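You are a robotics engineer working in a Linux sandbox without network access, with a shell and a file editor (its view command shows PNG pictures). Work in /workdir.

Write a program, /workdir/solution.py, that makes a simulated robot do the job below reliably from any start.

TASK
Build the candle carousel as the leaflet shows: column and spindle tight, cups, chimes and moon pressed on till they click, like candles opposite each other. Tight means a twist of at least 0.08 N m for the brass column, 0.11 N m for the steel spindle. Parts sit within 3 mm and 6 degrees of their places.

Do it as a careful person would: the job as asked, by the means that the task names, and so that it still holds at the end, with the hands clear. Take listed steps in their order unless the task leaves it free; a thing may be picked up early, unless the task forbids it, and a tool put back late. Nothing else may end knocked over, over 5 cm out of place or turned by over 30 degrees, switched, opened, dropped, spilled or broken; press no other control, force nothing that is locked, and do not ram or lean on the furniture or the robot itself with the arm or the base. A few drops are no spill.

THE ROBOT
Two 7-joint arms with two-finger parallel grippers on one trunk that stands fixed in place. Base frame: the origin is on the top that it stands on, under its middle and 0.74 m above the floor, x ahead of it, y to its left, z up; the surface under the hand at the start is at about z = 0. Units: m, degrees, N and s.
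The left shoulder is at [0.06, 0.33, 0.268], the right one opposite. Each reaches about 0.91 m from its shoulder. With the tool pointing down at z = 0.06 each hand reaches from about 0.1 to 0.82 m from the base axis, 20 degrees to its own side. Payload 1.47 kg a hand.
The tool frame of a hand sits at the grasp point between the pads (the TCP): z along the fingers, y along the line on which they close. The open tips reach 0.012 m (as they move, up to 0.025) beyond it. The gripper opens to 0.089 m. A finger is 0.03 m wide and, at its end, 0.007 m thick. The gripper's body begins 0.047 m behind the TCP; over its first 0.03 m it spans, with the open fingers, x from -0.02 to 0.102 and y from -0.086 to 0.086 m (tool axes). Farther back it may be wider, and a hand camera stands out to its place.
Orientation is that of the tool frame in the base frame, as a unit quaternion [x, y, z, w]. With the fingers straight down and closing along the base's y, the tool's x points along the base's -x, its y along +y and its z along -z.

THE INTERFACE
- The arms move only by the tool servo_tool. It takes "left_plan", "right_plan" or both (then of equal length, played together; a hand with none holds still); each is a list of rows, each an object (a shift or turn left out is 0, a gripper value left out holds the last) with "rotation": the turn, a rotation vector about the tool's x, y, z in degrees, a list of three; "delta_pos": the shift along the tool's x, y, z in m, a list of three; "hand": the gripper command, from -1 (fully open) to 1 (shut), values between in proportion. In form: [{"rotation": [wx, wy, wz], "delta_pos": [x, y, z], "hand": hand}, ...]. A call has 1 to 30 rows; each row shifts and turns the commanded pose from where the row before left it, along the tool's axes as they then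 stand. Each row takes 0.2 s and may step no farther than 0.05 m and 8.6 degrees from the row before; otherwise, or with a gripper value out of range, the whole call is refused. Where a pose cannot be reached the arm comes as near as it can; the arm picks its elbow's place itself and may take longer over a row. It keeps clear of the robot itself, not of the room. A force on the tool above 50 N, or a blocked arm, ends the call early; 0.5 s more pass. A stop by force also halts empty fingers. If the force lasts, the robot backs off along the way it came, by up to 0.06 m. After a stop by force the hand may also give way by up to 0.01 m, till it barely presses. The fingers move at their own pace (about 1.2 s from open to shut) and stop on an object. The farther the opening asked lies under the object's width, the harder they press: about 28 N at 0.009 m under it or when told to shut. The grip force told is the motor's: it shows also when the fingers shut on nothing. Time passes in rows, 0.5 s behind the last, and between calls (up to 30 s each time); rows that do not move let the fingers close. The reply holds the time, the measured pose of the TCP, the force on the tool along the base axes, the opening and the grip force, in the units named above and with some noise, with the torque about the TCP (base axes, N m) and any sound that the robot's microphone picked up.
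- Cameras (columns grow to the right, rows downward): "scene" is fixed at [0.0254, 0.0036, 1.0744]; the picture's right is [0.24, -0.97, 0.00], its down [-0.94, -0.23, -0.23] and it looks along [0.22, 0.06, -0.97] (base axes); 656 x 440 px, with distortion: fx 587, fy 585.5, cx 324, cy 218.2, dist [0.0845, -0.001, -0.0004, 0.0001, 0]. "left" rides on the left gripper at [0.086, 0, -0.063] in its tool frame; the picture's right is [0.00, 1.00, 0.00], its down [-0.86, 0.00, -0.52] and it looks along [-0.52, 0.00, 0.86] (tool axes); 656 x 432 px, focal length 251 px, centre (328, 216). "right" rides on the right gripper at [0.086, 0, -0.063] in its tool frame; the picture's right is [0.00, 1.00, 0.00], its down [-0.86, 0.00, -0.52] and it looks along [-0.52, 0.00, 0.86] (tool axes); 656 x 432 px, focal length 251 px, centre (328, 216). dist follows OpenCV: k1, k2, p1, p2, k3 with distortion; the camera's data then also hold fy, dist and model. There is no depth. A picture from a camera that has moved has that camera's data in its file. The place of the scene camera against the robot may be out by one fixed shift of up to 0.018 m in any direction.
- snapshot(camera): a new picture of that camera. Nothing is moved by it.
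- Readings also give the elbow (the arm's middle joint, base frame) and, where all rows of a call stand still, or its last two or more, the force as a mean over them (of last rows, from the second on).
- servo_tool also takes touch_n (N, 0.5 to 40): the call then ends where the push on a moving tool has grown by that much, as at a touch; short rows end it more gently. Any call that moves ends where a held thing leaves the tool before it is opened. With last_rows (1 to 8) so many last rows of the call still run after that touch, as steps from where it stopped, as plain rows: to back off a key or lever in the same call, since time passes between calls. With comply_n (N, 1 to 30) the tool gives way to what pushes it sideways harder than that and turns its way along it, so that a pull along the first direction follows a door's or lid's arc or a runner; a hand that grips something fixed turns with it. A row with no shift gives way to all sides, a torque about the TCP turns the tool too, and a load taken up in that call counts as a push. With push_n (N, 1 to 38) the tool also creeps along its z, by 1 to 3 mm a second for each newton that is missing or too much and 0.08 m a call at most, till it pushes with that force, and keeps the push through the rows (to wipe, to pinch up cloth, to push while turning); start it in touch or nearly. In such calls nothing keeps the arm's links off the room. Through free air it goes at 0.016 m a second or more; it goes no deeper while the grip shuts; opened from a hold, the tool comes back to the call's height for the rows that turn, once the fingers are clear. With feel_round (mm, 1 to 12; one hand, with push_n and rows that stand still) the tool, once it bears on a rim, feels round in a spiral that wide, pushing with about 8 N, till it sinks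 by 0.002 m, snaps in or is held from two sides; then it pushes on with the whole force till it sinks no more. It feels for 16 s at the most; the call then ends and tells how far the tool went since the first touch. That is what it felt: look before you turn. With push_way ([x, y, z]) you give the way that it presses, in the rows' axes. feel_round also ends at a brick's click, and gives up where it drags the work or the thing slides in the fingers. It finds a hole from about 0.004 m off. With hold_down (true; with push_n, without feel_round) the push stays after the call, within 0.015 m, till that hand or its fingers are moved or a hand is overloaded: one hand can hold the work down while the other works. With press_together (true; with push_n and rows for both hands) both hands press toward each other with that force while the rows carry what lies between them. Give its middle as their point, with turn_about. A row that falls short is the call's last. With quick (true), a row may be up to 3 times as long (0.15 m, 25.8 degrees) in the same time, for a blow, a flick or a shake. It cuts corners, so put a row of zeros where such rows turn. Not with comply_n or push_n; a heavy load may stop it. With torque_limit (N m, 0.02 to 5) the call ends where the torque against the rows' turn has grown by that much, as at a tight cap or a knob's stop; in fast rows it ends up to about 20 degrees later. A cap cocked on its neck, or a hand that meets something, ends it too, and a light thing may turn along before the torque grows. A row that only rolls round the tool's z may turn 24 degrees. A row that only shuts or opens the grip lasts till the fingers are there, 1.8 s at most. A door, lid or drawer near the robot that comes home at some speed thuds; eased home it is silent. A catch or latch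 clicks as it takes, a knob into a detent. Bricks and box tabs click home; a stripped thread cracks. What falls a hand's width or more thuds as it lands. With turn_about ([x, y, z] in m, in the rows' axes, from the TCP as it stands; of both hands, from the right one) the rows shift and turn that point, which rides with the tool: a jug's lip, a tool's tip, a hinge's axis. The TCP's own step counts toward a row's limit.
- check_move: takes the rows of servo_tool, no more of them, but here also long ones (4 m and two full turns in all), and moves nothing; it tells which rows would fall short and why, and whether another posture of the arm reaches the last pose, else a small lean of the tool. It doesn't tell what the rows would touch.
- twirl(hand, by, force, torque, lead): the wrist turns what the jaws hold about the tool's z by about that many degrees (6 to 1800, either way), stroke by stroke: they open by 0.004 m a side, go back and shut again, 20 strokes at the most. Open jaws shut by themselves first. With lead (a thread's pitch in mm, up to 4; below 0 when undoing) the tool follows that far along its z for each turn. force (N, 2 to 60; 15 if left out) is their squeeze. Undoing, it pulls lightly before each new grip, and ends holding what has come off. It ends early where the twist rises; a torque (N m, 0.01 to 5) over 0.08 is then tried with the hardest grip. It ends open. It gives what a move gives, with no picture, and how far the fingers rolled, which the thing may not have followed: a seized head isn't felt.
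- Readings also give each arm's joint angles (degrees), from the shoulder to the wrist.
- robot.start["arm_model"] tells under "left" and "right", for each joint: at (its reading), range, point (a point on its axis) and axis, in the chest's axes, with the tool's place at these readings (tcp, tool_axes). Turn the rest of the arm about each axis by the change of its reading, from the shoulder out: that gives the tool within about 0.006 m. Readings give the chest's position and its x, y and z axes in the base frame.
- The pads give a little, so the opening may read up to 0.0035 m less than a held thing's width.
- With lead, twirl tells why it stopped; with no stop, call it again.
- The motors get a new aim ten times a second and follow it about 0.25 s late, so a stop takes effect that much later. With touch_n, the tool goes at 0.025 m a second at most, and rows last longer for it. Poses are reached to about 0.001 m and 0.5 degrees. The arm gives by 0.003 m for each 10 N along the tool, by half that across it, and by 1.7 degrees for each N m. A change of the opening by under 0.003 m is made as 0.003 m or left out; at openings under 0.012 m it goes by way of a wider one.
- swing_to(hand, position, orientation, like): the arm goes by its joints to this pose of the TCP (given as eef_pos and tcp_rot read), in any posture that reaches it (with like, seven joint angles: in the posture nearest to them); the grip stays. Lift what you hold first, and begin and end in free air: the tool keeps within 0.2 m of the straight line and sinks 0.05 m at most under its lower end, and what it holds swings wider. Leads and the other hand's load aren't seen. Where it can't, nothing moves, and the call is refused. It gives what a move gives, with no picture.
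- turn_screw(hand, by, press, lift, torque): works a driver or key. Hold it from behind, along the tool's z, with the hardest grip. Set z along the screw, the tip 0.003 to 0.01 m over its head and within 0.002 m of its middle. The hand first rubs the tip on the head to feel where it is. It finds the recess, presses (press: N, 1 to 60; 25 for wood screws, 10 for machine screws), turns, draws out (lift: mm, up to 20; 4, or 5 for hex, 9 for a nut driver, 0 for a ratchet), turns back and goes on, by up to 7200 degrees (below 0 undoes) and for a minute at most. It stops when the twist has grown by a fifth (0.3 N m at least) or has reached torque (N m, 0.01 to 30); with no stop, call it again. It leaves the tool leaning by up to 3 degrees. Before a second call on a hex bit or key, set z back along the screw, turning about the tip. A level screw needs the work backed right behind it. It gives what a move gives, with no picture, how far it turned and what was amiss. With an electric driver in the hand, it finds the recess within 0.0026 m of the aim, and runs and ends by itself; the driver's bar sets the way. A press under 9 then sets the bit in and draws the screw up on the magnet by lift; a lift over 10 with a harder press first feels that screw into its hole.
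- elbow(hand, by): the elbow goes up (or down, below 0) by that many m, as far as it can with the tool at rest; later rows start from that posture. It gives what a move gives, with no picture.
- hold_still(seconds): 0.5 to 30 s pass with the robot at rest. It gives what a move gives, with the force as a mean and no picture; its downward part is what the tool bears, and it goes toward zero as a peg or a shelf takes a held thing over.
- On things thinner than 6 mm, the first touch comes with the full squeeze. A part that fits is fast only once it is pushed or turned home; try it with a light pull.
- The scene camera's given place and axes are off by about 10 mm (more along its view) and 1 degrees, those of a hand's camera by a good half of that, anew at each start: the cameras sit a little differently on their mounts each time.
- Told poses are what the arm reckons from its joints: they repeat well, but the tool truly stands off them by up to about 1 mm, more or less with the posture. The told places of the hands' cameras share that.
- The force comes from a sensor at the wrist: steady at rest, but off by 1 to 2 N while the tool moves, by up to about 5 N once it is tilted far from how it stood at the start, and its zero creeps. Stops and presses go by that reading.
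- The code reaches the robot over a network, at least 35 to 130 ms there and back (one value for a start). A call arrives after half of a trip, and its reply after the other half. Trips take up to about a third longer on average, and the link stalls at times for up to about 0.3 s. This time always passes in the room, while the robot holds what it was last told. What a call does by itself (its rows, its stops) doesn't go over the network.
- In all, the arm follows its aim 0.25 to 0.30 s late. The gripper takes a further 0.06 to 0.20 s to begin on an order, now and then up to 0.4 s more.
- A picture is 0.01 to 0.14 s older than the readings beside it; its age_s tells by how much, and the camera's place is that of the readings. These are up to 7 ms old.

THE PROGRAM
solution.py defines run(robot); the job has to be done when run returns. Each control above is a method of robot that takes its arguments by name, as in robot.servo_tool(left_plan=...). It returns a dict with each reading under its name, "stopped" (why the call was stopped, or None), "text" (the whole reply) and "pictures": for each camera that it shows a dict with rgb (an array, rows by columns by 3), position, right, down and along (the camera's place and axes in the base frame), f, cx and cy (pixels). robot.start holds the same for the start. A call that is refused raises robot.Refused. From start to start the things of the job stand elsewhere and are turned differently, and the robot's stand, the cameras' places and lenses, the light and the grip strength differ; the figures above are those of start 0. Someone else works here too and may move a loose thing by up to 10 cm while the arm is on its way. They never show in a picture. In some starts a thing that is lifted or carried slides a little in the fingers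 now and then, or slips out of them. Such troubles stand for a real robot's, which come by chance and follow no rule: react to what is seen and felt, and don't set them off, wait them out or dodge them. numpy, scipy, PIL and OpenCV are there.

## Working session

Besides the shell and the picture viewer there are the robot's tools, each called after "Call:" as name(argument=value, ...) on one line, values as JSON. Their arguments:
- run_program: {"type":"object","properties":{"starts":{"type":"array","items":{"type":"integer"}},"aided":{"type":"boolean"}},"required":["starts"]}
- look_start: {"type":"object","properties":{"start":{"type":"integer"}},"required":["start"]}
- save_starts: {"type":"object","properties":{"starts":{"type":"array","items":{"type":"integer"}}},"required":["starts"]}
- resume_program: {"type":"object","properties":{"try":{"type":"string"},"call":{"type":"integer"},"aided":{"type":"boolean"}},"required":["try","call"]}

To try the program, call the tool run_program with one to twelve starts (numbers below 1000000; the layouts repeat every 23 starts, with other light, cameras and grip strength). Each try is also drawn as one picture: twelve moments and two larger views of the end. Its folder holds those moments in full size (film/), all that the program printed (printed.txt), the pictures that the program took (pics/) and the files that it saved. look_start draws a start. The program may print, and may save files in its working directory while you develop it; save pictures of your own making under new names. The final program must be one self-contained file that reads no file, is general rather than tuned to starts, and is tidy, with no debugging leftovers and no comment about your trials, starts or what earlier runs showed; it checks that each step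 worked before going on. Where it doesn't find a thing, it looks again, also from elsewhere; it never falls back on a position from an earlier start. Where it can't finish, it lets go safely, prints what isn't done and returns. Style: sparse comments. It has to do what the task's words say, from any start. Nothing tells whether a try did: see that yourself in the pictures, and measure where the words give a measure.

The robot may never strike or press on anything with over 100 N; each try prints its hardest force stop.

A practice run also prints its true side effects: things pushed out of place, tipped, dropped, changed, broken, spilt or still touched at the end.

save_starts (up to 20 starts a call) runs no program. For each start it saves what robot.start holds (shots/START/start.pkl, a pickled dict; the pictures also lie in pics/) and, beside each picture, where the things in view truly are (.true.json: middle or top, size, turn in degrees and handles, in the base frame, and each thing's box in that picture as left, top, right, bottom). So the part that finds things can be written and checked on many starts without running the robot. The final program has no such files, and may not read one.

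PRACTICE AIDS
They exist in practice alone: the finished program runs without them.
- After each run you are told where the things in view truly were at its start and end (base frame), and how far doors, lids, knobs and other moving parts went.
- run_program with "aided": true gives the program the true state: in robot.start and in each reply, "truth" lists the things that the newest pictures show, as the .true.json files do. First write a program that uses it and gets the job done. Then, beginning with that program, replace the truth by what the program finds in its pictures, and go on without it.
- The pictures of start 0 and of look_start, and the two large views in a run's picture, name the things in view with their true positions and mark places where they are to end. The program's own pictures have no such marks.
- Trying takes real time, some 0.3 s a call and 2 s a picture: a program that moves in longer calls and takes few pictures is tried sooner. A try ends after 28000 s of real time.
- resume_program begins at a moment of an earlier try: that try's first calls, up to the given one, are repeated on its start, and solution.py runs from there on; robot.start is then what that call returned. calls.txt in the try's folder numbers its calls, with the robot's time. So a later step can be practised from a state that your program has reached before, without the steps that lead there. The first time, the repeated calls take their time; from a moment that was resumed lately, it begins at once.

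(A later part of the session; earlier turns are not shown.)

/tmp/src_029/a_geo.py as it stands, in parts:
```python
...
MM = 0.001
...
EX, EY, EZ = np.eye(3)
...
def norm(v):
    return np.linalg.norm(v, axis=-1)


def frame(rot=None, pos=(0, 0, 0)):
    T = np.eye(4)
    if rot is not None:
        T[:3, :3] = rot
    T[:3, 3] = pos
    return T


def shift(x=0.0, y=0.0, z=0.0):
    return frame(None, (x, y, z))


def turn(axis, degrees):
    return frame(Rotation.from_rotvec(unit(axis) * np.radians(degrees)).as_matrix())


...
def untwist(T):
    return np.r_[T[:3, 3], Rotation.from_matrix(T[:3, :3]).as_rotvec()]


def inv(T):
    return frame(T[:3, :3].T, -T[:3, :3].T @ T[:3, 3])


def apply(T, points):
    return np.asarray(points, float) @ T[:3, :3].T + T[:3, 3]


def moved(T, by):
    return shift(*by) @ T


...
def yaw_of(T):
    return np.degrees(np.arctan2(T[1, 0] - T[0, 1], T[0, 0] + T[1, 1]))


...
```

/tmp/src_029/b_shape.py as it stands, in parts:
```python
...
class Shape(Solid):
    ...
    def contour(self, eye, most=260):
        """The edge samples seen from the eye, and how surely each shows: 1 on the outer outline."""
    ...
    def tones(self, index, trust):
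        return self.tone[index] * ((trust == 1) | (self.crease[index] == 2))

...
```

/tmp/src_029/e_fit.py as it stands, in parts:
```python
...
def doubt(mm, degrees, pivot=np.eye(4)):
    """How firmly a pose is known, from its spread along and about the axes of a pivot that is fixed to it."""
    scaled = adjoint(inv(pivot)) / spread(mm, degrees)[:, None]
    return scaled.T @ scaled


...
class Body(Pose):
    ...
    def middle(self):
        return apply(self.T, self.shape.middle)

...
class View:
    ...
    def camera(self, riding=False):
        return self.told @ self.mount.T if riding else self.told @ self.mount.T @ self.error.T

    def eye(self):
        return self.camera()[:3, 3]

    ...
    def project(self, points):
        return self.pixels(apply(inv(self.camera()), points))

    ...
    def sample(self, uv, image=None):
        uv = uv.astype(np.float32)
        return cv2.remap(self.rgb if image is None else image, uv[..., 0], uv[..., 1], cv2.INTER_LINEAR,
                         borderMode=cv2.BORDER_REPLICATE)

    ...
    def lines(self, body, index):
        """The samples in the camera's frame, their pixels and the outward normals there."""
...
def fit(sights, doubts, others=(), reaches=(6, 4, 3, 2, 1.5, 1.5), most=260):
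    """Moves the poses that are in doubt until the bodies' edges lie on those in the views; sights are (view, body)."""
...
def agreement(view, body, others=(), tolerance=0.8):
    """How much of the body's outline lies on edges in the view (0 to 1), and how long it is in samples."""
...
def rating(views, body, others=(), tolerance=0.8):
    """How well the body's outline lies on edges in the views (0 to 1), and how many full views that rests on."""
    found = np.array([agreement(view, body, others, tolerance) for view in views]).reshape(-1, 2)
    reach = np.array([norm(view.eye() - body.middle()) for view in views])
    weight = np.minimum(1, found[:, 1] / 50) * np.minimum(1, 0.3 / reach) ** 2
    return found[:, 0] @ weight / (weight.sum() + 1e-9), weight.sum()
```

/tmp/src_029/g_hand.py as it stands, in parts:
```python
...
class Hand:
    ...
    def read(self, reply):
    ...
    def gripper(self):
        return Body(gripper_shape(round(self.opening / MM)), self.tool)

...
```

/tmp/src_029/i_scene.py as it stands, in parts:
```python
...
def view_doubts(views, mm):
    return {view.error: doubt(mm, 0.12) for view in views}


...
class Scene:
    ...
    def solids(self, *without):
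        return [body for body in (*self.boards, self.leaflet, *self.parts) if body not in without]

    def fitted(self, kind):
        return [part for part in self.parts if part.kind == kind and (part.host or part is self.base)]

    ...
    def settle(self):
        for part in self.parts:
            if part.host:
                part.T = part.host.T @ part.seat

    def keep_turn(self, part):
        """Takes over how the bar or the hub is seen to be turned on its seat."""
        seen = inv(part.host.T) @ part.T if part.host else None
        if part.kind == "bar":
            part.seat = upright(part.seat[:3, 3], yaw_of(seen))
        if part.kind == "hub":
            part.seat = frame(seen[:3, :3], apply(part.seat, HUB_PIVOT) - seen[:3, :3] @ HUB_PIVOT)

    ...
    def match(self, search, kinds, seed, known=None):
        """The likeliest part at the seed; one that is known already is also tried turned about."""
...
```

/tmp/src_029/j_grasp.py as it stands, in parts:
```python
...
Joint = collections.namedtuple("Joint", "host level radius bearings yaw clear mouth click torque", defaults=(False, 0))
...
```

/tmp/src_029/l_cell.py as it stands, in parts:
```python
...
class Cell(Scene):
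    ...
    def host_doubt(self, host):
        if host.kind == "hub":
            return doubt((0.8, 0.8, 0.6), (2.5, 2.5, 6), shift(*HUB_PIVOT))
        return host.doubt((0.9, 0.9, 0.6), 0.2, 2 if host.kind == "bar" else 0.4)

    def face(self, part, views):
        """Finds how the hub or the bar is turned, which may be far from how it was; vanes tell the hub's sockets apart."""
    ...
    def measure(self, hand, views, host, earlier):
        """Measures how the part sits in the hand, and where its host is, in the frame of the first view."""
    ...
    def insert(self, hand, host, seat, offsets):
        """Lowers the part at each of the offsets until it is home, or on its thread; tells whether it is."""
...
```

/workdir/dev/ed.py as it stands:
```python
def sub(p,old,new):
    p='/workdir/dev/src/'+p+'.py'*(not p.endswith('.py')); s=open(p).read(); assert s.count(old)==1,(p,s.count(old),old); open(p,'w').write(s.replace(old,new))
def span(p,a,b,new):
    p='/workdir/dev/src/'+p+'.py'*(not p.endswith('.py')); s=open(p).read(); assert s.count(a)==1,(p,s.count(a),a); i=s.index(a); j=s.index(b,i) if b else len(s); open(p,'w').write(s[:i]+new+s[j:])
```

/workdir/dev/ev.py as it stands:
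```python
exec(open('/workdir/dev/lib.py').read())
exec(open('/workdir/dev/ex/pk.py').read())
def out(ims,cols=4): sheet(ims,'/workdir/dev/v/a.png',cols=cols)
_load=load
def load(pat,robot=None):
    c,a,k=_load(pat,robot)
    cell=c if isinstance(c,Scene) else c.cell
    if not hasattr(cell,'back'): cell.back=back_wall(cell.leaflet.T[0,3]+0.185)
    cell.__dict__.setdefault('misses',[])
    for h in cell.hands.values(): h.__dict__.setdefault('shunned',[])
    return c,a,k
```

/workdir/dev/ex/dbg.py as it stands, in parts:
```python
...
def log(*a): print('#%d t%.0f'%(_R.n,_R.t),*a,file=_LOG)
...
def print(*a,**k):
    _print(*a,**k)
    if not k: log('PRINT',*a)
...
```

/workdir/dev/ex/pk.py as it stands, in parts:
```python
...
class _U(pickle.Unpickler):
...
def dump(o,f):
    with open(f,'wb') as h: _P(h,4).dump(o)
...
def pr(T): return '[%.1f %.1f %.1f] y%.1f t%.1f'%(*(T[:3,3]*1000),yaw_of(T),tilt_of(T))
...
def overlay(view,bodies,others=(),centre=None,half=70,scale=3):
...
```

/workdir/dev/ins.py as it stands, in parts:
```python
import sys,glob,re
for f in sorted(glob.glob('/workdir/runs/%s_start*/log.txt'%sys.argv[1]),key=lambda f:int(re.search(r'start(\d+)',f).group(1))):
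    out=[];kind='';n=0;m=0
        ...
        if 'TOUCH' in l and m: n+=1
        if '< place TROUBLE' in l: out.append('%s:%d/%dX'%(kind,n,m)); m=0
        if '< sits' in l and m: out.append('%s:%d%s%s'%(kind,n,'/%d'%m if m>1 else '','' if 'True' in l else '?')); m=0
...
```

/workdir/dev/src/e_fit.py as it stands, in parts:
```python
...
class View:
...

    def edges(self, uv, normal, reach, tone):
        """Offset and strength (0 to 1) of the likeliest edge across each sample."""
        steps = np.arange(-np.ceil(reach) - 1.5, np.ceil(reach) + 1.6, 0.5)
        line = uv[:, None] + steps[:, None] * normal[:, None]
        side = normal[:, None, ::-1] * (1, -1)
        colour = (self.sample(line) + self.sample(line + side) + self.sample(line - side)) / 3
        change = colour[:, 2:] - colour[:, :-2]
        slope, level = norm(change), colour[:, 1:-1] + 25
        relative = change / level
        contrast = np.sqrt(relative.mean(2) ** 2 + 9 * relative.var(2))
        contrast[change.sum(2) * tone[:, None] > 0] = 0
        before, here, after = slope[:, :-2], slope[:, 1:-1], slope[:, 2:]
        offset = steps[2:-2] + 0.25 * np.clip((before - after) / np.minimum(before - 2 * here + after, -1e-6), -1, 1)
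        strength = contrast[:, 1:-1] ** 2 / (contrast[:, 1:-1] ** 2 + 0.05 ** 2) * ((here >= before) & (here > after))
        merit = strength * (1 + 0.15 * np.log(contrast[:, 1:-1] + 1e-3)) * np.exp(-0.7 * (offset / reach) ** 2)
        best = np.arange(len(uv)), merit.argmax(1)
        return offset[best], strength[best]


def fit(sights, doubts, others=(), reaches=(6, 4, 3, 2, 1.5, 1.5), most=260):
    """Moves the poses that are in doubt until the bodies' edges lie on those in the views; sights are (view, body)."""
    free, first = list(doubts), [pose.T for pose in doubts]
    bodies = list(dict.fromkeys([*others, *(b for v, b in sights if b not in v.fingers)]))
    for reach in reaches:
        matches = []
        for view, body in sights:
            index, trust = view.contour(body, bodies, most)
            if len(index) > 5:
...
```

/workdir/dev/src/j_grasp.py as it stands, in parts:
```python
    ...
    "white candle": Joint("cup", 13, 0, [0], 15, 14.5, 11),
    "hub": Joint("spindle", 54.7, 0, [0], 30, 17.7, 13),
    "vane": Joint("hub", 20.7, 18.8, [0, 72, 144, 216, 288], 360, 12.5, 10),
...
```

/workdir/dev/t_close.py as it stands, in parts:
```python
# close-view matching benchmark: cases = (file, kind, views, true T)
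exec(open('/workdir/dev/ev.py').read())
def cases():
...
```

View /workdir/dev/v/a.png

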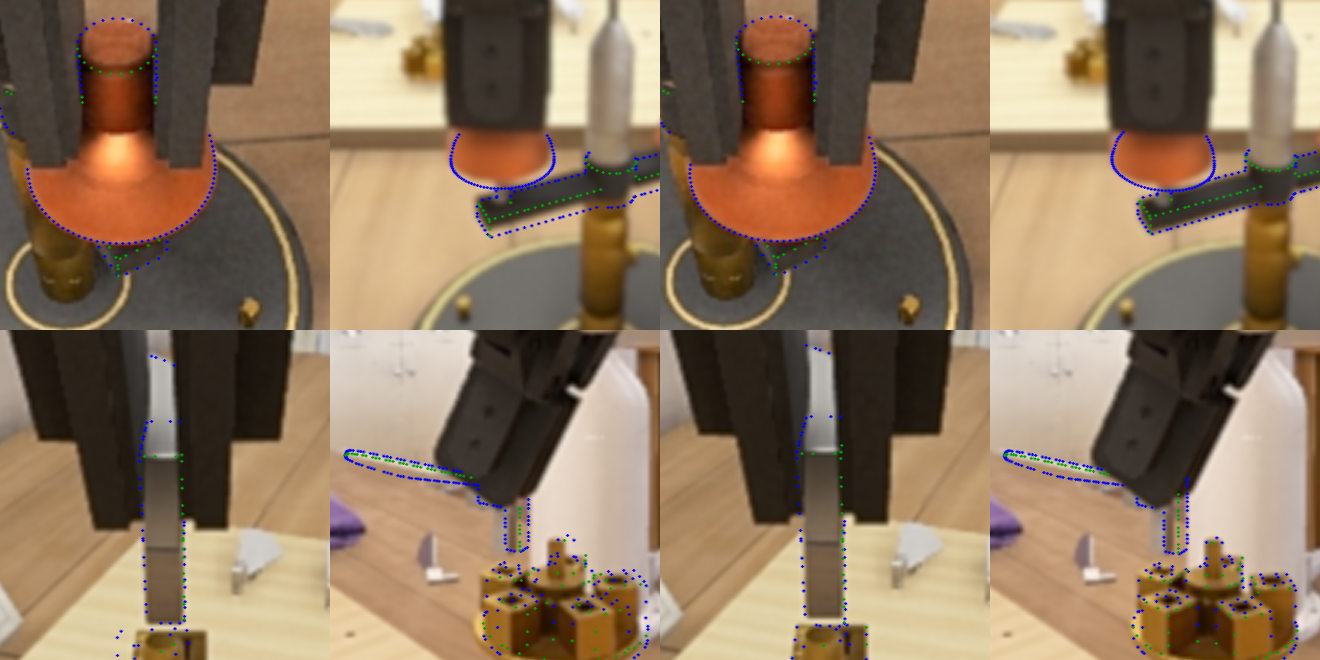

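```bash
cd /workdir; cat > dev/t_meas.py <<'E'
# replays follow_slide/face/measure and compares the predicted goal with where the tool truly came to sit
exec(open('/workdir/dev/ev.py').read())
import re
def events(run='029',kinds=None,starts='*'):
    for d in sorted(glob.glob('/workdir/runs/%s_start%s'%(run,starts))):
        L=open(d+'/log.txt').read().split('\n'); pend=[]; last=None; kind=None; first=True
        for l in L:
            if '> fetch' in l: kind=l.split('> fetch ')[1].strip()
            if '> place' in l: pend=[]; side=l.split('> place ')[1][0]
            m=re.match(r'#(\d+) t\d+ > measure',l)
            if m: pend.append(int(m.group(1)))
            m=re.match(r'#\d+ t\d+   \. servo (.) \[([^\]]*)\]',l)
            if m and pend and m.group(1)==side: last=np.array(m.group(2).split(),float)*MM
            if '< insert True' in l or '< place TROUBLE' in l:
                if kinds is None or kind in kinds:
                    for i,n in enumerate(pend): yield d,n,kind,i,(last if 'True' in l else None),i==len(pend)-1
                pend=[]
def prepare(d,n):
    c,a,k=load('%s/ev/%04d_follow_slide.pkl'%(d,n)); c2,a2,k2=load('%s/ev/%04d_measure.pkl'%(d,n))
    host=c.parts[c2.parts.index(a2[2])]; high=a2[3]
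    f='%s/ev/%04d_insert.pkl'%(d,n); seat=load(f)[1][2] if os.path.exists(f) else None
    _U.cache.clear()
    return c,a[0],a[1],host,high,seat
def pads(h): 
    P=frame(h.grasp.T[:3,:3],h.grasp.centre); v=untwist(inv(P)@h.grasp.T@h.grip@P); return np.array([v[0]*1000,v[2]*1000,np.degrees(v[4])])
E
cat > /tmp/v.py <<'E'
exec(open('/workdir/dev/t_meas.py').read())
R=[]
for d,n,kind,i,last,final in events():
    if i or 'start3' in d: continue
    c,h,V,host,high,seat=prepare(d,n)
    if len(V)<2: continue
    w=V[1]; p=h.held
    F=[Body(f.shape,f.T) for f in V[0].fingers]; w.screens=w.screens[1:]
    fit([(w,f) for f in F],view_doubts([w],2),c.solids())
    C=w.told@w.mount.T
    def off(): return (apply(inv(w.camera()),p.T[:3,3])-apply(inv(C),p.T[:3,3]))*1000
    e1=off(); ag=[agreement(w,f,c.solids()+F) for f in F]; w.error.T=np.eye(4); w.screens.insert(0,h.gripper())
    c.measure(h,V,host,high); e2=off()
    R.append((kind,*e1,*e2,*pads(h)))
    if kind in('vane',) or abs(e1-e2)[:2].max()>1.2: print(d[-7:],n,kind,e1.round(1),e2.round(1),'%.2f/%d %.2f/%d'%(*ag[0],*ag[1]),pads(h).round(1))
pickle.dump(R,open('/tmp/R.pkl','wb'))
for k in dict.fromkeys(r[0] for r in R):
    A=np.array([r[1:] for r in R if r[0]==k]); D=A[:,:3]-A[:,3:6]
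    print(k,len(A),'err',A[:,3:6].mean(0).round(1),A[:,3:6].std(0).round(1),'diff',np.median(D,0).round(1),D.std(0).round(1),'slid',np.median(A[:,6:],0).round(1),A[:,6:].std(0).round(1))
E
time python3 /tmp/v.py
```

```text
start10 560 cup [ 0.6 -2.   4.7] [ 0.7 -0.4 -0.2] 0.56/116 0.78/57 [-1.3  0.9  1.2]
start10 611 purple candle [-1.8 -1.6 -1.1] [ 1.  -0.4 -0.6] 0.45/22 0.38/104 [-0.7  0.8 -0.2]
start10 646 purple candle [-2.  -1.8 -0.1] [ 1.1  0.5 -1.4] 0.34/90 0.62/20 [-1.7  0.2  0.3]
start10 720 white candle [0.5 0.3 6. ] [ 0.5 -1.4  1.4] 0.69/102 0.67/86 [-0.2  0.4 -0.8]
start10 752 hub [ 0.5  1.9 -0.1] [0.3 0.6 2.1] 0.58/98 0.32/127 [ 0.3  0.2 -0.4]
start10 782 vane [-0.3  1.   1.3] [0.2 1.4 0.9] 0.58/122 0.58/103 [-0.2  0.9  1. ]
start10 811 vane [-0.2  1.2 -4.9] [ 1.2  1.8 -0.8] 0.46/146 0.47/49 [ 0.1 -0.1 -0.4]
start10 859 vane [0.9 0.2 2.3] [1.2 1.3 0.1] 0.56/106 0.42/116 [0.4 0.  0. ]
start10 890 vane [-0.5  1.   0.8] [-0.3  1.   0.8] 0.68/83 0.41/123 [ 0.5 -1.1  0.2]
start10 946 vane [ 1.  -1.4  2.6] [ 1.  -1.3  0.5] 0.47/116 0.52/113 [-0.2  0.5  0.4]
start11 598 purple candle [ 0.8 -0.5 -1.3] [-0.5  0.3 -0.2] 0.24/74 0.68/38 [-0.8  0.9 -0.5]
start11 701 white candle [ 0.7 -0.7  0. ] [-0.5  0.2 -0.7] 0.29/71 0.73/36 [-1.   1.1 -0.2]
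start11 733 hub [-0.3  2.7  3. ] [-0.4  0.4  1.7] 0.43/125 0.39/129 [ 0.4  0.3 -0.3]
start11 764 vane [0.7 0.8 6.2] [ 0.2  1.8 -0.3] 0.38/141 0.48/116 [1.4 0.5 0.3]
start11 807 vane [-0.8  0.2  1.5] [-0.6  0.5 -0.1] 0.44/115 0.57/87 [-0.7 -0.3  0.6]
start11 838 vane [0.4 0.8 1.6] [ 0.3  1.7 -0.1] 0.41/115 0.53/88 [0.9 0.1 0.1]
start11 866 vane [-0.8 -0.2  2.7] [-0.4  0.8  0.8] 0.59/101 0.47/116 [ 0.2 -0.1 -0.2]
start11 897 vane [-0.1 -0.5  7.1] [-0.2  1.2  0.2] 0.52/135 0.50/149 [ 0.4  0.7 -0.2]
start12 563 cup [-0.2 -2.2  1.6] [-0.1 -0.4 -0.1] 0.68/94 0.57/65 [-0.3 -0.2 -0.4]
start12 609 cup [ 0.2 -2.3  2.1] [ 0.1 -0.4 -0.1] 0.51/82 0.61/83 [-1.3  0.3  0.4]
start12 772 purple candle [ 0.3 -2.   1.4] [ 0.7  0.  -1. ] 0.25/76 0.36/33 [-1.9  1.9  0.3]
start12 838 white candle [ 0.3 -1.2  2.2] [-0.1  0.1 -1. ] 0.60/113 0.67/67 [-0.6 -0.4 -0.2]
start12 900 vane [ 0.6  1.2 -0.9] [0.7 1.6 0.2] 0.52/71 0.53/147 [ 0.2  0.6 -1.5]
start12 930 vane [0.7 0.5 3.4] [0.8 0.5 2. ] 0.57/91 0.35/116 [ 0.6 -1.1  0.3]
start12 960 vane [0.1 0.1 4.7] [0.2 1.  0.8] 0.54/126 0.58/116 [ 0.6  0.1 -0.4]
start12 988 vane [-0.3  0.9  4.9] [-0.   1.1  1.4] 0.54/111 0.43/117 [0.5 0.2 0.4]
start12 1092 vane [ 0.2 -1.6  6.2] [0.3 0.  0.4] 0.50/142 0.54/149 [-1.3  0.8 -0.7]
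start12 1140 moon [ 0.3 -2.6  0.9] [ 0.7 -0.2 -0.4] 0.25/45 0.45/167 [ 0.5  2.4 -1.1]
start15 722 white candle [-1.  -0.8 -0. ] [-1.1  0.5 -0.9] 0.49/89 0.56/29 [-0.8  0.8 -0.4]
start15 756 white candle [-1.2 -0.2 -1.5] [-0.6  1.1 -1. ] 0.65/58 0.63/128 [-1.   1.  -0.1]
start15 818 vane [-0.8 -0.6  1.9] [-0.4 -0.2  1.1] 0.61/71 0.43/114 [ 0.1  0.7 -1.6]
start15 851 vane [-0.3 -0.6  5.3] [-0.3  0.9  0.4] 0.60/150 0.59/145 [ 0.5 -0.6  0.3]
start15 885 vane [-1.2  0.6  0.6] [-0.4  0.9  1.5] 0.59/55 0.35/134 [ 0.8 -1.5  0.1]
start15 919 vane [-0.5  1.3  0.3] [-0.7  1.   0.5] 0.46/147 0.34/59 [ 0.8 -1.3  0.4]
start15 969 vane [-0.1 -0.1 -1. ] [ 0.2 -0.1  0.1] 0.31/135 0.68/42 [-0.6 -1.2  0.6]
start15 1018 moon [-0.8 -2.2  0.1] [-0.2 -0.2 -0.3] 0.27/45 0.50/167 [1.  3.3 0.5]
start16 1002 vane [-0.2 -0.3  6.8] [0.4 1.  0.1] 0.58/139 0.49/116 [-0.1 -1.1 -0.2]
start16 1034 vane [-0.1 -0.4  7.2] [-0.2 -0.5  0.8] 0.57/133 0.55/149 [ 1.  -1.5 -0.1]
start16 1152 vane [-0.2 -0.2  2.9] [-0.1  0.8  0.1] 0.46/116 0.62/135 [-0.3  1.1 -3.3]
start16 1183 vane [ 0.7 -0.2 -0.3] [-0.  -0.   0.5] 0.43/124 0.61/73 [0.6 0.4 0.3]
start16 1220 vane [-0.2 -0.4  7. ] [-0.2  0.6  1.8] 0.44/101 0.56/137 [-1.  -0.4  0.3]
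start16 1280 vane [1.3 0.4 0.2] [1.  1.2 1.2] 0.44/70 0.48/147 [-0.7  0.5 -2.3]
_start2 433 chime [0.3 3.2 5.5] [0.1 1.3 0.5] 0.49/124 0.55/128 [ 0.3 -0.3  1.4]
_start2 880 vane [0.2 2.2 0.1] [0.3 1.1 1.2] 0.43/147 0.49/70 [ 0.7  0.2 -0.2]
_start2 1021 vane [-0.1 -2.5  0.1] [-0.2 -1.4 -1. ] 0.72/74 0.45/114 [-2.6 -0.2  1.3]
_start2 1077 vane [0.7 0.4 4. ] [ 0.7  1.6 -1.8] 0.59/133 0.55/114 [-0.3 -0.2 -0.2]
_start2 1133 vane [-0.2 -2.   2. ] [-0.6 -1.4  0.5] 0.59/115 0.53/130 [-3.2  0.5  0.3]
_start2 1162 vane [-0.3  1.9  2.5] [ 0.   2.8 -0. ] 0.58/100 0.47/116 [0.  0.  0.6]
_start2 1211 vane [ 0.3 -2.2  5.5] [ 0.  -0.3 -0.9] 0.46/107 0.46/144 [ 0.5 -1.2  0.7]
_start6 210 spindle [ 0.1 -0.9  0.2] [-0.1  1.  -2.5] 0.64/71 0.41/149 [-2.2  1.5  0.8]
_start6 456 cup [ 0.1 -1.8  3.6] [-0.1 -0.3 -0.3] 0.44/76 0.68/51 [-0.6  0.3  0.6]
_start6 548 cup [-0.  -1.5  3.1] [-0.1 -0.1 -0.1] 0.56/124 0.86/61 [-0.8  1.4 -0.2]
_start6 786 vane [-0.9  0.6  0.2] [-0.5  0.4  0.6] 0.40/70 0.57/147 [ 0.4 -1.4 -0.5]
_start6 834 vane [-0.3 -2.   6.2] [-0.2 -0.9 -0. ] 0.61/146 0.63/151 [ 0.6 -0.2  0. ]
_start6 869 vane [0.4 1.5 0.7] [0.5 0.9 0.3] 0.56/69 0.49/147 [ 0.5 -0.4  0.5]
_start6 899 vane [ 0.8  0.4 -0.1] [0.  0.6 2. ] 0.54/147 0.37/69 [-0.5 -0.4  0.8]
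_start6 932 vane [-0.5  1.6 -1.2] [-0.   0.8 -0. ] 0.37/124 0.64/97 [-0.2 -0.4 -0.1]
_start7 378 chime [ 0.1  0.9 -0.6] [0.2 2.1 0.5] 0.53/71 0.45/149 [-1.3  0.8  2.9]
_start7 639 purple candle [ 0.7 -0.7 -0.4] [ 0.3  0.5 -0.4] 0.30/86 0.55/23 [-1.2  1.2  0.2]
_start7 775 hub [ 0.5 -0.5  2.7] [0.1 1.3 1.5] 0.41/97 0.21/128 [0.2 0.4 0.6]
_start7 805 vane [ 1.2 -0.7  6.8] [1.  1.2 0.6] 0.69/139 0.53/116 [-0.5  0.4 -1.1]
_start7 869 vane [ 0.4 -0.7  2. ] [ 0.6  0.6 -0.1] 0.36/116 0.54/93 [-0.2 -2.4 -1. ]
_start7 966 vane [-0.7  0.1  2.3] [-0.8  1.2  1.2] 0.36/116 0.38/104 [-0.1 -0.1 -0. ]
_start7 1013 vane [-0.1  0.2  0.5] [-0.9  0.1  1.7] 0.40/134 0.62/46 [-0.5  1.  -0.7]
_start7 1045 vane [-0.2  0.2  4. ] [-0.2  1.1  1. ] 0.56/127 0.49/116 [ 0.4  0.  -0.2]
_start8 776 white candle [-0.3 -1.2 -2.4] [ 0.7  0.2 -0.5] 0.32/81 0.40/27 [-0.2 -0.3 -0.7]
_start8 838 vane [0.6 0.9 6.8] [1.2 1.4 0.2] 0.60/138 0.54/114 [ 0.2 -0.3 -0.6]
_start8 897 vane [0.2 0.5 0.6] [0.4 0.4 1.4] 0.41/70 0.46/147 [-0.  -0.5 -0.1]
_start8 927 vane [0.8 0.9 6.6] [0.9 2.1 0.5] 0.53/128 0.38/116 [ 0.2  1.  -0.7]
_start8 958 vane [ 0.3  2.3 -0.8] [0.9 1.2 0.6] 0.47/70 0.48/147 [-0.4  0.2 -0.3]
_start8 1040 vane [ 1.1 -2.   1.8] [ 0.9 -1.3  0.7] 0.39/115 0.47/134 [-1.5  1.5 -0.9]
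_start9 493 cup [ 0.1 -1.5  2. ] [ 0.  -0.1 -0.4] 0.50/99 0.71/48 [-0.3  1.6  0.6]
_start9 756 white candle [ 1.1 -1.6 -0.7] [ 0.3 -0.4 -0.2] 0.46/33 0.35/83 [-0.2  1.1 -0.5]
_start9 790 hub [ 0.8  2.9 -2. ] [-0.1  1.2  1.8] 0.39/101 0.31/129 [-0.6 -0.1  0.2]
_start9 822 vane [-0.5  0.7  0.3] [0.1 0.1 2.9] 0.70/51 0.43/114 [ 1.3 -0.2  1.5]
_start9 853 vane [ 0.1  0.6 -0.4] [0.  1.2 0.9] 0.37/134 0.58/47 [-0.1  1.8 -1. ]
_start9 884 vane [0.1 0.3 7.1] [-0.1  0.6  1.8] 0.51/136 0.34/142 [0.1 0.3 2.4]
_start9 914 vane [0.3 0.2 6.7] [0.2 1.7 0.5] 0.48/116 0.55/139 [ 1.  -0.7  0.5]
_start9 945 vane [ 0.1 -0.2  5.2] [-0.   1.1  1.5] 0.52/107 0.52/136 [-0.2  0.4  0.1]
column 11 err [ 0.4 -0.7 -0.4] [0.7 0.6 0.3] diff [-0.1  0.2 -0.9] [0.2 0.2 0.8] slid [-0.6  0.5 -0.6] [0.4 0.2 0.3]
bar 10 err [0.2 0.8 0.4] [0.7 0.7 0.6] diff [ 0.1 -0.1 -0.2] [0.3 0.6 1.7] slid [-0.1 -0.2 -0.1] [0.3 0.5 0.2]
spindle 10 err [ 0.3  0.  -0.7] [0.6 0.6 0.8] diff [-0.2 -0.5  0.3] [0.5 0.5 1.3] slid [-1.1  0.6 -0.2] [0.6 0.4 0.9]
chime 21 err [0.  1.3 0.5] [0.6 0.5 0.7] diff [-0.  -0.1 -0.6] [0.3 0.7 2. ] slid [ 0.  -0.2  0.6] [0.8 0.8 1.6]
cup 40 err [ 0.2 -0.5 -0.2] [0.7 0.6 0.5] diff [-0.  -0.2 -0.2] [0.4 0.7 2. ] slid [-0.   0.3  0.2] [0.6 0.7 1. ]
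purple candle 20 err [ 0.4 -0.2 -0.6] [0.4 0.7 0.6] diff [-0.1 -0.8  0.3] [1.1 0.8 1.2] slid [-1.   0.8 -0.2] [0.6 0.8 0.4]
white candle 20 err [ 0.3 -0.3 -0.3] [0.7 0.7 0.6] diff [-0.2 -0.6  0.5] [0.5 0.7 1.6] slid [-0.7  0.8 -0.3] [0.4 0.6 0.2]
hub 10 err [-0.   0.9  1.5] [0.5 0.4 0.7] diff [ 0.1  0.7 -0.9] [0.4 1.1 2.1] slid [ 0.1  0.1 -0.3] [0.3 0.2 0.4]
vane 52 err [0.2 0.7 0.6] [0.5 0.9 0.8] diff [-0.1 -0.6  1.7] [0.4 0.7 3. ] slid [ 0.1 -0.   0. ] [0.8 0.8 0.9]
moon 10 err [ 0.3 -0.5 -0.4] [0.5 0.5 0.3] diff [-0.1  0.2 -0.5] [0.3 1.1 0.8] slid [-0.5  2.3  1.2] [0.7 0.4 1.1]
real	0m37.758s
user	0m37.508s
sys	0m0.389s
```

```bash
cd /workdir; cat >> dev/t_meas.py <<'E'
def bench(variants,kinds=None,run='029',show=1.3):
    R={k:[] for k in variants}
    for d,n,kind,i,last,final in events(run,kinds):
        if last is None or 'start3' in d or not os.path.exists('%s/ev/%04d_insert.pkl'%(d,n)): continue
        row=[]
        for name,f in variants.items():
            c,h,V,host,high,seat=prepare(d,n); f(c,h,V,host,high)
            G=host.T@seat@inv(h.grip); e=(G[:3,3]-last)*1000
            tilt=np.degrees(np.linalg.norm(untwist(inv(h.grip)@inv(h.grasp.T))[3:]))
            e=(host.T@seat)[:3,:3].T@e if kind=='vane' else e
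            R[name].append((kind,*e,tilt)); row.append(e)
        if max(norm(e[:2]) for e in row)>show: print(d[-7:],n,kind,i,final,*[e.round(1) for e in row])
    for name,rows in R.items():
        print(name)
        for k in dict.fromkeys(r[0].split()[-1] for r in rows):
            A=np.array([r[1:] for r in rows if r[0].endswith(k)]); l=norm(A[:,:2])
            print('   %-8s n%d'%(k,len(A)),'mean',np.median(A[:,:3],0).round(2),'lat med %.2f p90 %.2f max %.1f'%(np.median(l),np.percentile(l,90),l.max()),'z sd %.2f'%A[:,2].std(),'tilt max %.1f'%A[:,3].max())
E
cat > /tmp/v.py <<'E'
exec(open('/workdir/dev/t_meas.py').read())
def old(c,h,V,host,high):
    if len(V)>1 and host.kind=='hub': c.face(host,V[1:])
    c.measure(h,V,host,high)
def new(c,h,V,host,high,tilt=None):
    part=h.held
    if len(V)>1 and host.kind=='hub':
        T=host.T; c.face(host,V[1:]); host.T=T@turn(EZ,yaw_of(inv(T)@host.T)); c.keep_turn(host); c.settle()
    errors={**view_doubts(V[1:],1.5),**view_doubts(high,0.3)}
    T=host.T
    fit([(v,host) for v in (*V,*high)],{host:c.host_doubt(host),**errors},c.solids(),(6,4,3))
    fit([(v,part) for v in V]+[(v,host) for v in (*V,*high)],{part:h.grasp.doubt(1.5,3 if part.shape.turned else 1.2),host:c.host_doubt(host),**errors},c.solids(),(4,3,2,1.5,1.5))
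    h.grip=inv(h.tool)@part.T
bench({'old':old,'new':new},eval(sys.argv[1]))
E
export OMP_NUM_THREADS=1; (python3 /tmp/v.py "['vane']" > /tmp/a.txt 2>&1 & python3 /tmp/v.py "[k for k in KINDS if k!='vane']" > /tmp/b.txt 2>&1; wait); cat /tmp/a.txt /tmp/b.txt
```

```text
start10 811 vane 0 False [-1.1  1.   0.3] [-1.1  0.4  0.4]
start11 807 vane 0 True [0.9 0.  0.5] [ 1.3 -0.2  0.4]
start11 907 vane 1 False [15.8 19.2  1.3] [15.9 19.3  1.4]
start12 930 vane 0 True [ 16.4 -22.3   0.6] [ 13.5 -22.7   0.6]
start12 988 vane 0 False [ 2.7 -3.1  0.8] [ 1.  -2.8  0.1]
start12 1005 vane 1 True [ 2.1  0.1 -0.7] [ 1.4 -1.1 -0.9]
start15 851 vane 0 True [ 1.3 -0.   0.5] [ 1.1 -0.   0.4]
start15 919 vane 0 True [ 0.2  1.6 -0.2] [ 0.4 -0.2 -0.1]
start15 969 vane 0 True [-1.4 -1.   0.9] [-1.4 -0.9  0.8]
start16 1002 vane 0 True [ 1.1 -0.9 -0.5] [ 1.  -0.9 -0.5]
start16 1152 vane 0 True [-1.6  0.5  0.7] [-1.2  0.7  0.7]
start16 1183 vane 0 True [ 1.5  0.9 -0.1] [ 2.4  2.2 -1.2]
start16 1280 vane 0 True [-0.5 -0.  -1.8] [-0.8  1.4 -2.7]
_start2 1077 vane 0 True [ 1.6 -0.5  0.8] [ 1.6 -0.6  0.8]
_start2 1133 vane 0 True [-0.6  0.8  0.9] [-0.6  3.2  2.3]
_start6 948 vane 1 True [1.3 0.6 0.2] [0.8 0.1 0.3]
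_start7 869 vane 0 False [-0.8 -5.2  2.1] [ 0.9 -5.3  5.5]
_start7 908 vane 1 False [ 0.3 -3.1  1.4] [ 0.2 -3.3  1.3]
_start7 966 vane 0 False [1.3 3.2 0.9] [1.  3.  0.8]
_start7 982 vane 1 True [ 1.   0.7 -0.2] [ 0.8  1.1 -0.7]
_start7 1013 vane 0 True [-1.4 -0.1  1.4] [-1.4 -0.1  1.3]
_start8 859 vane 2 True [ 1.6 -0.1 -0.2] [ 1.3 -0.3 -0.3]
_start8 958 vane 0 True [ 1.4  0.5 -0.9] [ 1.  -1.8 -0.4]
_start8 1040 vane 0 False [ 1.3 -1.3  0.2] [ 1.6 -1.5  0.1]
old
   vane     n58 mean [ 0.23 -0.    0.43] lat med 0.96 p90 2.43 max 27.7 z sd 0.68 tilt max 3.2
new
   vane     n58 mean [ 0.21 -0.03  0.35] lat med 0.97 p90 3.20 max 26.4 z sd 1.03 tilt max 4.3
start15 1018 moon 0 True [-0.1  1.5  0.1] [-0.1  1.2  0.1]
start16 402 cup 0 True [ 1.1  0.8 -0.1] [ 1.   0.9 -0.2]
start16 496 cup 0 True [0.4 1.2 1.7] [ 1.1  4.3 -1.2]
start16 667 white candle 0 True [ 0.   1.5 -1.7] [ 0.   1.5 -1.8]
_start6 210 spindle 0 True [ 0.3  1.3 -7.8] [ 0.4  1.4 -7.8]
_start8 401 chime 0 True [-0.9 -1.  -0.9] [-1.1 -1.2 -1. ]
old
   column   n11 mean [-0.06 -0.23 -4.21] lat med 0.32 p90 0.61 max 0.8 z sd 0.42 tilt max 0.9
   bar      n10 mean [-0.22 -0.02 -0.45] lat med 0.60 p90 0.83 max 1.0 z sd 0.31 tilt max 0.5
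   spindle  n10 mean [-0.09  0.06 -6.27] lat med 0.59 p90 0.87 max 1.3 z sd 0.59 tilt max 2.5
   chime    n21 mean [-0.26 -0.18 -0.59] lat med 0.67 p90 0.94 max 1.4 z sd 1.15 tilt max 3.0
   cup      n40 mean [0.07 0.11 0.29] lat med 0.53 p90 0.90 max 1.4 z sd 1.30 tilt max 3.8
   candle   n40 mean [-0.13  0.14 -0.3 ] lat med 0.46 p90 0.82 max 1.5 z sd 0.43 tilt max 0.9
   hub      n10 mean [-0.32 -0.37 -0.47] lat med 0.51 p90 0.75 max 0.9 z sd 0.27 tilt max 0.7
   moon     n10 mean [-0.41  0.09 -0.34] lat med 0.70 p90 1.01 max 1.5 z sd 0.40 tilt max 2.5
new
   column   n11 mean [-0.11 -0.21 -4.25] lat med 0.34 p90 0.68 max 0.7 z sd 0.41 tilt max 0.8
   bar      n10 mean [-0.24 -0.03 -0.48] lat med 0.62 p90 0.99 max 1.0 z sd 0.34 tilt max 0.5
   spindle  n10 mean [-0.4  -0.29 -6.31] lat med 0.60 p90 1.01 max 1.4 z sd 0.58 tilt max 1.6
   chime    n21 mean [-0.32 -0.16 -0.56] lat med 0.65 p90 1.16 max 1.6 z sd 1.15 tilt max 2.2
   cup      n40 mean [0.07 0.16 0.28] lat med 0.52 p90 0.93 max 4.4 z sd 1.31 tilt max 1.8
   candle   n40 mean [-0.15  0.17 -0.27] lat med 0.47 p90 0.80 max 1.5 z sd 0.45 tilt max 0.8
   hub      n10 mean [-0.28 -0.44 -0.54] lat med 0.60 p90 0.77 max 0.9 z sd 0.30 tilt max 0.7
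   moon     n10 mean [-0.38  0.07 -0.38] lat med 0.70 p90 1.16 max 1.2 z sd 0.38 tilt max 2.5
```

```bash
cd /workdir; cat > /tmp/v.py <<'E'
exec(open('/workdir/dev/t_meas.py').read())
ims=[]
for s,n in ((16,1002),(16,1034),(16,1056),(7,869),(7,966),(12,988)):
    c,h,V,host,high,seat=prepare('/workdir/runs/029_start%d'%s,n)
    riders=[p for p in c.parts if p.host is host]
    T0=host.T
    ims.append(overlay(V[1],[host,h.held,*riders],c.solids(),centre=V[1].project(apply(host.T,(0,0,0.02))),half=55,scale=3))
    c.face(host,V[1:]); T1=host.T; c.measure(h,V,host,high); c.settle()
    print(s,n,len(riders),pr(T0),pr(T1),pr(host.T),['%.2f/%d'%agreement(v,host,c.solids()) for v in (*V,*high)])
    ims.append(overlay(V[1],[host,h.held,*riders],c.solids(),centre=V[1].project(apply(host.T,(0,0,0.02))),half=55,scale=3))
out(ims,4)
E
python3 /tmp/v.py
```

```text
16 1002 0 [352.2 87.7 156.2] y-160.4 t0.6 [352.6 87.7 156.3] y-158.7 t2.0 [352.4 88.0 156.2] y-158.7 t0.9 ['0.51/19', '0.39/126', '0.00/0']
16 1034 1 [352.2 88.7 156.2] y-157.9 t1.1 [351.9 89.2 156.2] y-156.5 t4.2 [351.9 89.4 156.3] y-156.5 t3.4 ['0.54/115', '0.46/68', '0.62/126']
16 1056 1 [352.0 89.5 156.3] y-156.5 t3.1 [352.4 87.9 157.4] y-104.9 t2.9 [352.1 89.0 156.3] y-107.4 t1.6 ['0.29/110', '0.36/106', '0.31/119']
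7 869 1 [287.1 83.7 156.5] y-2.9 t2.4 [286.8 82.7 157.3] y-3.2 t3.4 [286.9 84.0 156.5] y-3.0 t3.2 ['0.44/111', '0.40/108', '0.47/159']
7 966 2 [287.2 82.8 156.6] y10.6 t2.0 [286.5 83.6 157.8] y10.2 t2.3 [287.5 83.1 156.6] y10.3 t3.0 ['0.55/22', '0.33/90', '0.50/7']
12 988 3 [321.3 -80.7 156.5] y-150.2 t2.3 [322.5 -82.6 158.1] y-150.2 t1.6 [322.0 -81.3 156.5] y-150.1 t1.7 ['0.42/17', '0.24/98', '0.50/14']
```

View /workdir/dev/v/a.png

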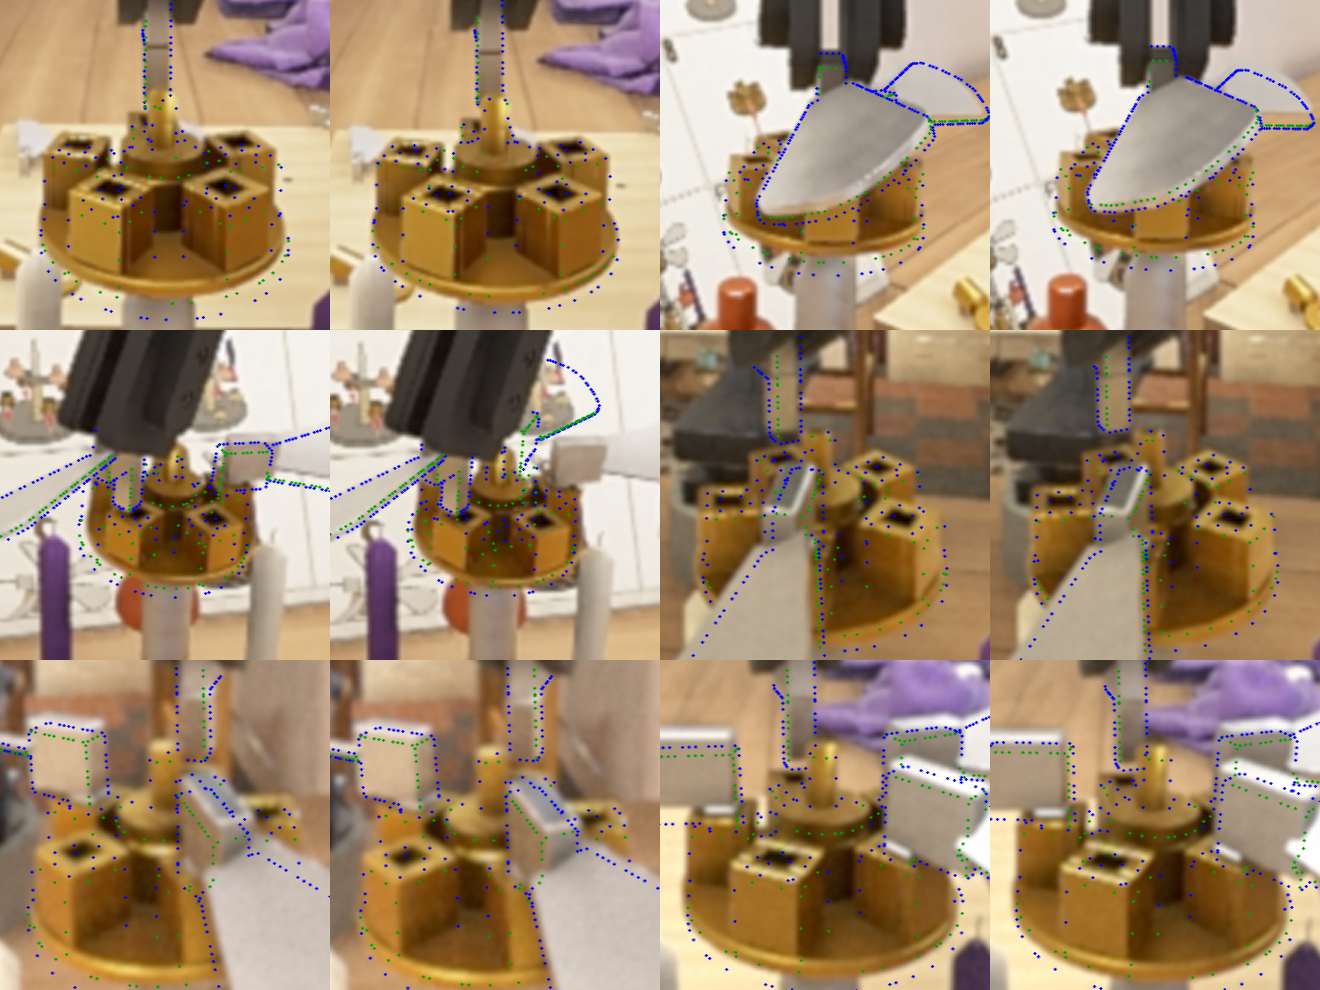

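```bash
cd /workdir; grep -h "< check_carousel True" runs/029_start16/log.txt | awk '{print $8}' | tr -d ']' | tr '\n' ' '; echo; python3 - <<'E'
exec(open('/workdir/dev/ed.py').read())
span('e_fit','    def edges(self, uv, normal, reach, tone):','        line = uv','''    def profile(self, uv, normal, reach, tone):
        """The offsets and contrasts of the edges across each sample, in steps of half a pixel."""
        steps = np.arange(-np.ceil(reach) - 1.5, np.ceil(reach) + 1.6, 0.5)
''')
span('e_fit','        strength = contrast[:, 1:-1] ** 2','def fit(','''        return offset, contrast[:, 1:-1] * ((here >= before) & (here > after))

    def edges(self, uv, normal, reach, tone):
        """Offset and strength of the likeliest edge across each sample."""
        offset, contrast = self.profile(uv, normal, reach, tone)
        merit = strength_of(contrast) * (1 + 0.15 * np.log(contrast + 1e-3)) * np.exp(-0.7 * (offset / reach) ** 2)
        best = np.arange(len(uv)), merit.argmax(1)
        return offset[best], strength_of(contrast[best])

    def register(self, bodies, others, most=0.004):
        """The shift of the camera that lays the bodies' outlines best on edges, and how well they lie then (0 to 1)."""
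        scale = self.f / norm(bodies[0].middle() - self.eye())
        shifts = np.stack(np.meshgrid(*[np.linspace(-most, most, 21)] * 2), -1).reshape(-1, 2)
        shifts = shifts[norm(shifts) <= most]
        total, count = np.zeros(len(shifts)), 20
        for body in bodies:
            index, trust = self.contour(body, [*others, *bodies], 260 if body is bodies[0] else 80)
            if len(index) > 5:
                _, uv, normal = self.lines(body, index)
                offset, contrast = self.profile(uv, normal, most * scale + 1, body.shape.tones(index, trust))
                lying = cv2.GaussianBlur(strength_of(contrast), (7, 1), 1.3) * 3.2
                steps = np.rint((lying.shape[1] - 1) / 2 - 2 * scale * shifts @ normal.T).astype(int)
                total, count = total + lying[np.arange(len(uv)), steps] @ trust, count + trust.sum()
        total *= (1 - 0.15 * (norm(shifts) / most) ** 2) / count
        return shift(*shifts[total.argmax()]), total.max()


def strength_of(contrast):
    return contrast ** 2 / (contrast ** 2 + 0.05 ** 2)


''')
sub('j_grasp','Joint("spindle", 54.7,','Joint("spindle", 55.4,')
sub('j_grasp','0, [0], 30, 17.7, 13)','0, [0], 30, 17, 12.5)')
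E
cat > /tmp/v.py <<'E'
exec(open('/workdir/dev/t_meas.py').read())
def fixz(c,host):
    dz=-c.base.T[2,3]; c.base.T=moved(c.base.T,dz*EZ); T=host.T
    for p in c.fitted('hub'): p.seat=moved(p.seat,0.0007*EZ)
    c.settle()
def old(c,h,V,host,high):
    if host.kind=='hub': fixz(c,host)
    if len(V)>1 and host.kind=='hub': c.face(host,V[1:])
    c.measure(h,V,host,high)
def face(c,part,views):
    riders=[r for r in c.parts if r.host is part]; others=c.solids(part,*riders); widest=180 if riders else 36
    def merit(T): 
        bodies=[Body(part.shape,T),*(Body(r.shape,T@r.seat) for r in riders)]
        return np.mean([v.register(bodies,others)[1] for v in views])
    yaws=np.arange(-widest,widest+1,4); m=np.array([merit(part.T@turn(EZ,y)) for y in yaws]); m0=m[len(m)//2]
    b=(m-0.03*(abs(yaws)>0)-0.05*(abs(yaws)>20)).argmax()
    if yaws[b] and VERB: print('      face',yaws[b],'%.2f %.2f'%(m0,m[b]))
    part.T=part.T@turn(EZ,yaws[b]); c.keep_turn(part); c.settle()
VERB=1
def new(c,h,V,host,high):
    part=h.held
    if host.kind=='hub':
        fixz(c,host)
        if len(V)>1: face(c,host,V[1:])
    for v in V[1:]: v.error.T=v.error.T@v.register([host,part],c.solids())[0]
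    errors={**view_doubts(V[1:],1.5),**view_doubts(high,0.3)}
    fit([(v,part) for v in V]+[(v,host) for v in (*V,*high)],{part:h.grasp.doubt(1.5,3 if part.shape.turned else 1.2),host:c.host_doubt(host),**errors},c.solids(),(4,3,2,1.5,1.5))
    h.grip=inv(h.tool)@part.T
    M.append((rating(V[1:],host,c.solids())[0],rating(V,part,c.solids())[0]))
M=[]
bench({'old':old,'new':new},eval(sys.argv[1]),show=1.5); print(np.percentile(M,(0,5,20,50),axis=0).T)
E
export OMP_NUM_THREADS=1; (python3 /tmp/v.py "['vane']" > /tmp/a.txt 2>&1 & python3 /tmp/v.py "[k for k in KINDS if k!='vane']" > /tmp/b.txt 2>&1; wait); cat /tmp/a.txt; grep -A99 '^new' /tmp/b.txt;  grep start /tmp/b.txt
```

```text
-0.3 -0.5 -0.5 -0.4 -0.4 -0.4 -1.2 -1.3 -1.8 -1.4 -1.4 -1.4 -1.4 -1.4 -1.4 -1.3 -1.3 -1.2 -1.2 -1.2 -1.2 -1.1 -1.1 -1.0 -1.0 -1.0 -0.5 
      face -4 0.42 0.49
start10 811 vane 0 False [-1.1  1.   0.3] [-1.2  0.4  0.5]
      face -8 0.36 0.45
start11 866 vane 0 True [0.7 0.1 0.8] [ 1.2 -1.3  0.7]
start11 907 vane 1 False [15.9 18.9  1.4] [15.8 19.   1.4]
start12 988 vane 0 False [ 2.5 -3.1  0.8] [ 1.5 -3.   0.2]
      face 8 0.25 0.42
start12 1005 vane 1 True [ 1.6 -0.2 -0.3] [ 0.7 -1.   0.4]
start15 919 vane 0 True [0.7 0.3 0. ] [2.3 3.1 2.3]
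start15 969 vane 0 True [-1.3 -0.9  0.9] [-1.3 -1.1  1.4]
start16 1152 vane 0 True [-1.7  0.4  0.8] [-1.4  0.6  0.8]
      face -4 0.41 0.54
      face 12 0.34 0.38
start16 1220 vane 0 True [-0.9 -0.   0.5] [-1.2  2.4  0.4]
start16 1280 vane 0 True [-0.2  0.2 -1.1] [-2.4  2.  -2.1]
_start2 1021 vane 0 True [1.3 1.4 1.1] [ 0.3 -0.1  0.4]
_start2 1077 vane 0 True [ 1.6 -0.5  0.8] [ 2.5 -0.4  1.2]
_start2 1133 vane 0 True [-0.6  0.7  0.9] [-0.5  1.6  2.6]
_start7 869 vane 0 False [-0.6 -5.3  2.2] [ 1.  -5.4  5.5]
      face 8 0.29 0.37
_start7 908 vane 1 False [ 0.3 -3.2  1.4] [ 0.4 -3.5  2.5]
_start7 966 vane 0 False [1.2 3.1 1.1] [1.  3.  1.1]
      face -4 0.36 0.45
_start7 982 vane 1 True [ 1.7  1.3 -0.6] [ 0.9  0.9 -0.2]
      face 8 0.28 0.35
_start8 859 vane 2 True [ 1.5 -0.2 -0.1] [ 1.1 -0.5 -0.1]
      face 4 0.43 0.49
      face -4 0.37 0.43
_start8 958 vane 0 True [ 1.4  0.5 -0.2] [ 1.7 -0.6 -0.4]
_start8 1040 vane 0 False [ 1.4 -1.3  0.3] [ 1.7 -1.4  0.2]
      face 8 0.35 0.39
_start9 884 vane 0 True [-0.8 -0.3  0.6] [0.6 1.9 0.9]
old
   vane     n58 mean [0.19 0.06 0.54] lat med 0.93 p90 1.98 max 24.7 z sd 0.63 tilt max 3.3
new
   vane     n58 mean [0.44 0.1  0.46] lat med 1.06 p90 3.14 max 24.7 z sd 0.99 tilt max 4.2
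[[0.47 0.6  0.67 0.73]
 [0.52 0.58 0.65 0.71]]
new
   column   n11 mean [-0.07 -0.25 -4.22] lat med 0.32 p90 0.64 max 0.7 z sd 0.41 tilt max 0.8
   bar      n10 mean [-0.29 -0.07 -0.43] lat med 0.59 p90 0.87 max 1.1 z sd 0.30 tilt max 0.5
   spindle  n10 mean [-0.32 -0.24 -6.31] lat med 0.59 p90 0.88 max 1.5 z sd 0.60 tilt max 1.6
   chime    n21 mean [-0.25 -0.16 -0.54] lat med 0.71 p90 1.05 max 1.6 z sd 1.14 tilt max 2.1
   cup      n40 mean [0.08 0.12 0.25] lat med 0.56 p90 0.87 max 4.1 z sd 1.33 tilt max 1.9
   candle   n40 mean [-0.13  0.16 -0.29] lat med 0.45 p90 0.82 max 1.6 z sd 0.45 tilt max 0.9
   hub      n10 mean [-0.27 -0.42 -0.46] lat med 0.59 p90 0.75 max 1.0 z sd 0.25 tilt max 0.7
   moon     n10 mean [-0.49  0.   -0.18] lat med 1.01 p90 1.56 max 1.7 z sd 0.36 tilt max 2.3
[[0.47 0.62 0.72 0.77]
 [0.4  0.65 0.71 0.77]]
start10 995 moon 0 True [-1.9 -0.  -0.3] [-1.   0.  -0.3]
start15 1018 moon 0 True [-0.   2.2  1.6] [0.  1.2 0.3]
start16 496 cup 0 True [0.4 1.2 1.7] [ 0.9  4.  -1.1]
start16 667 white candle 0 True [ 0.   1.5 -1.7] [ 0.   1.6 -1.9]
start16 1330 moon 0 True [-2.  -0.1 -0.2] [-1.6 -0.7 -0.9]
_start6 210 spindle 0 True [ 0.3  1.3 -7.8] [ 0.5  1.5 -7.8]
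_start7 1093 moon 0 True [-0.9  0.  -0.2] [-1.5 -0.1 -0.2]
_start8 401 chime 0 True [-0.9 -1.  -0.9] [-1.1 -1.2 -0.9]
```

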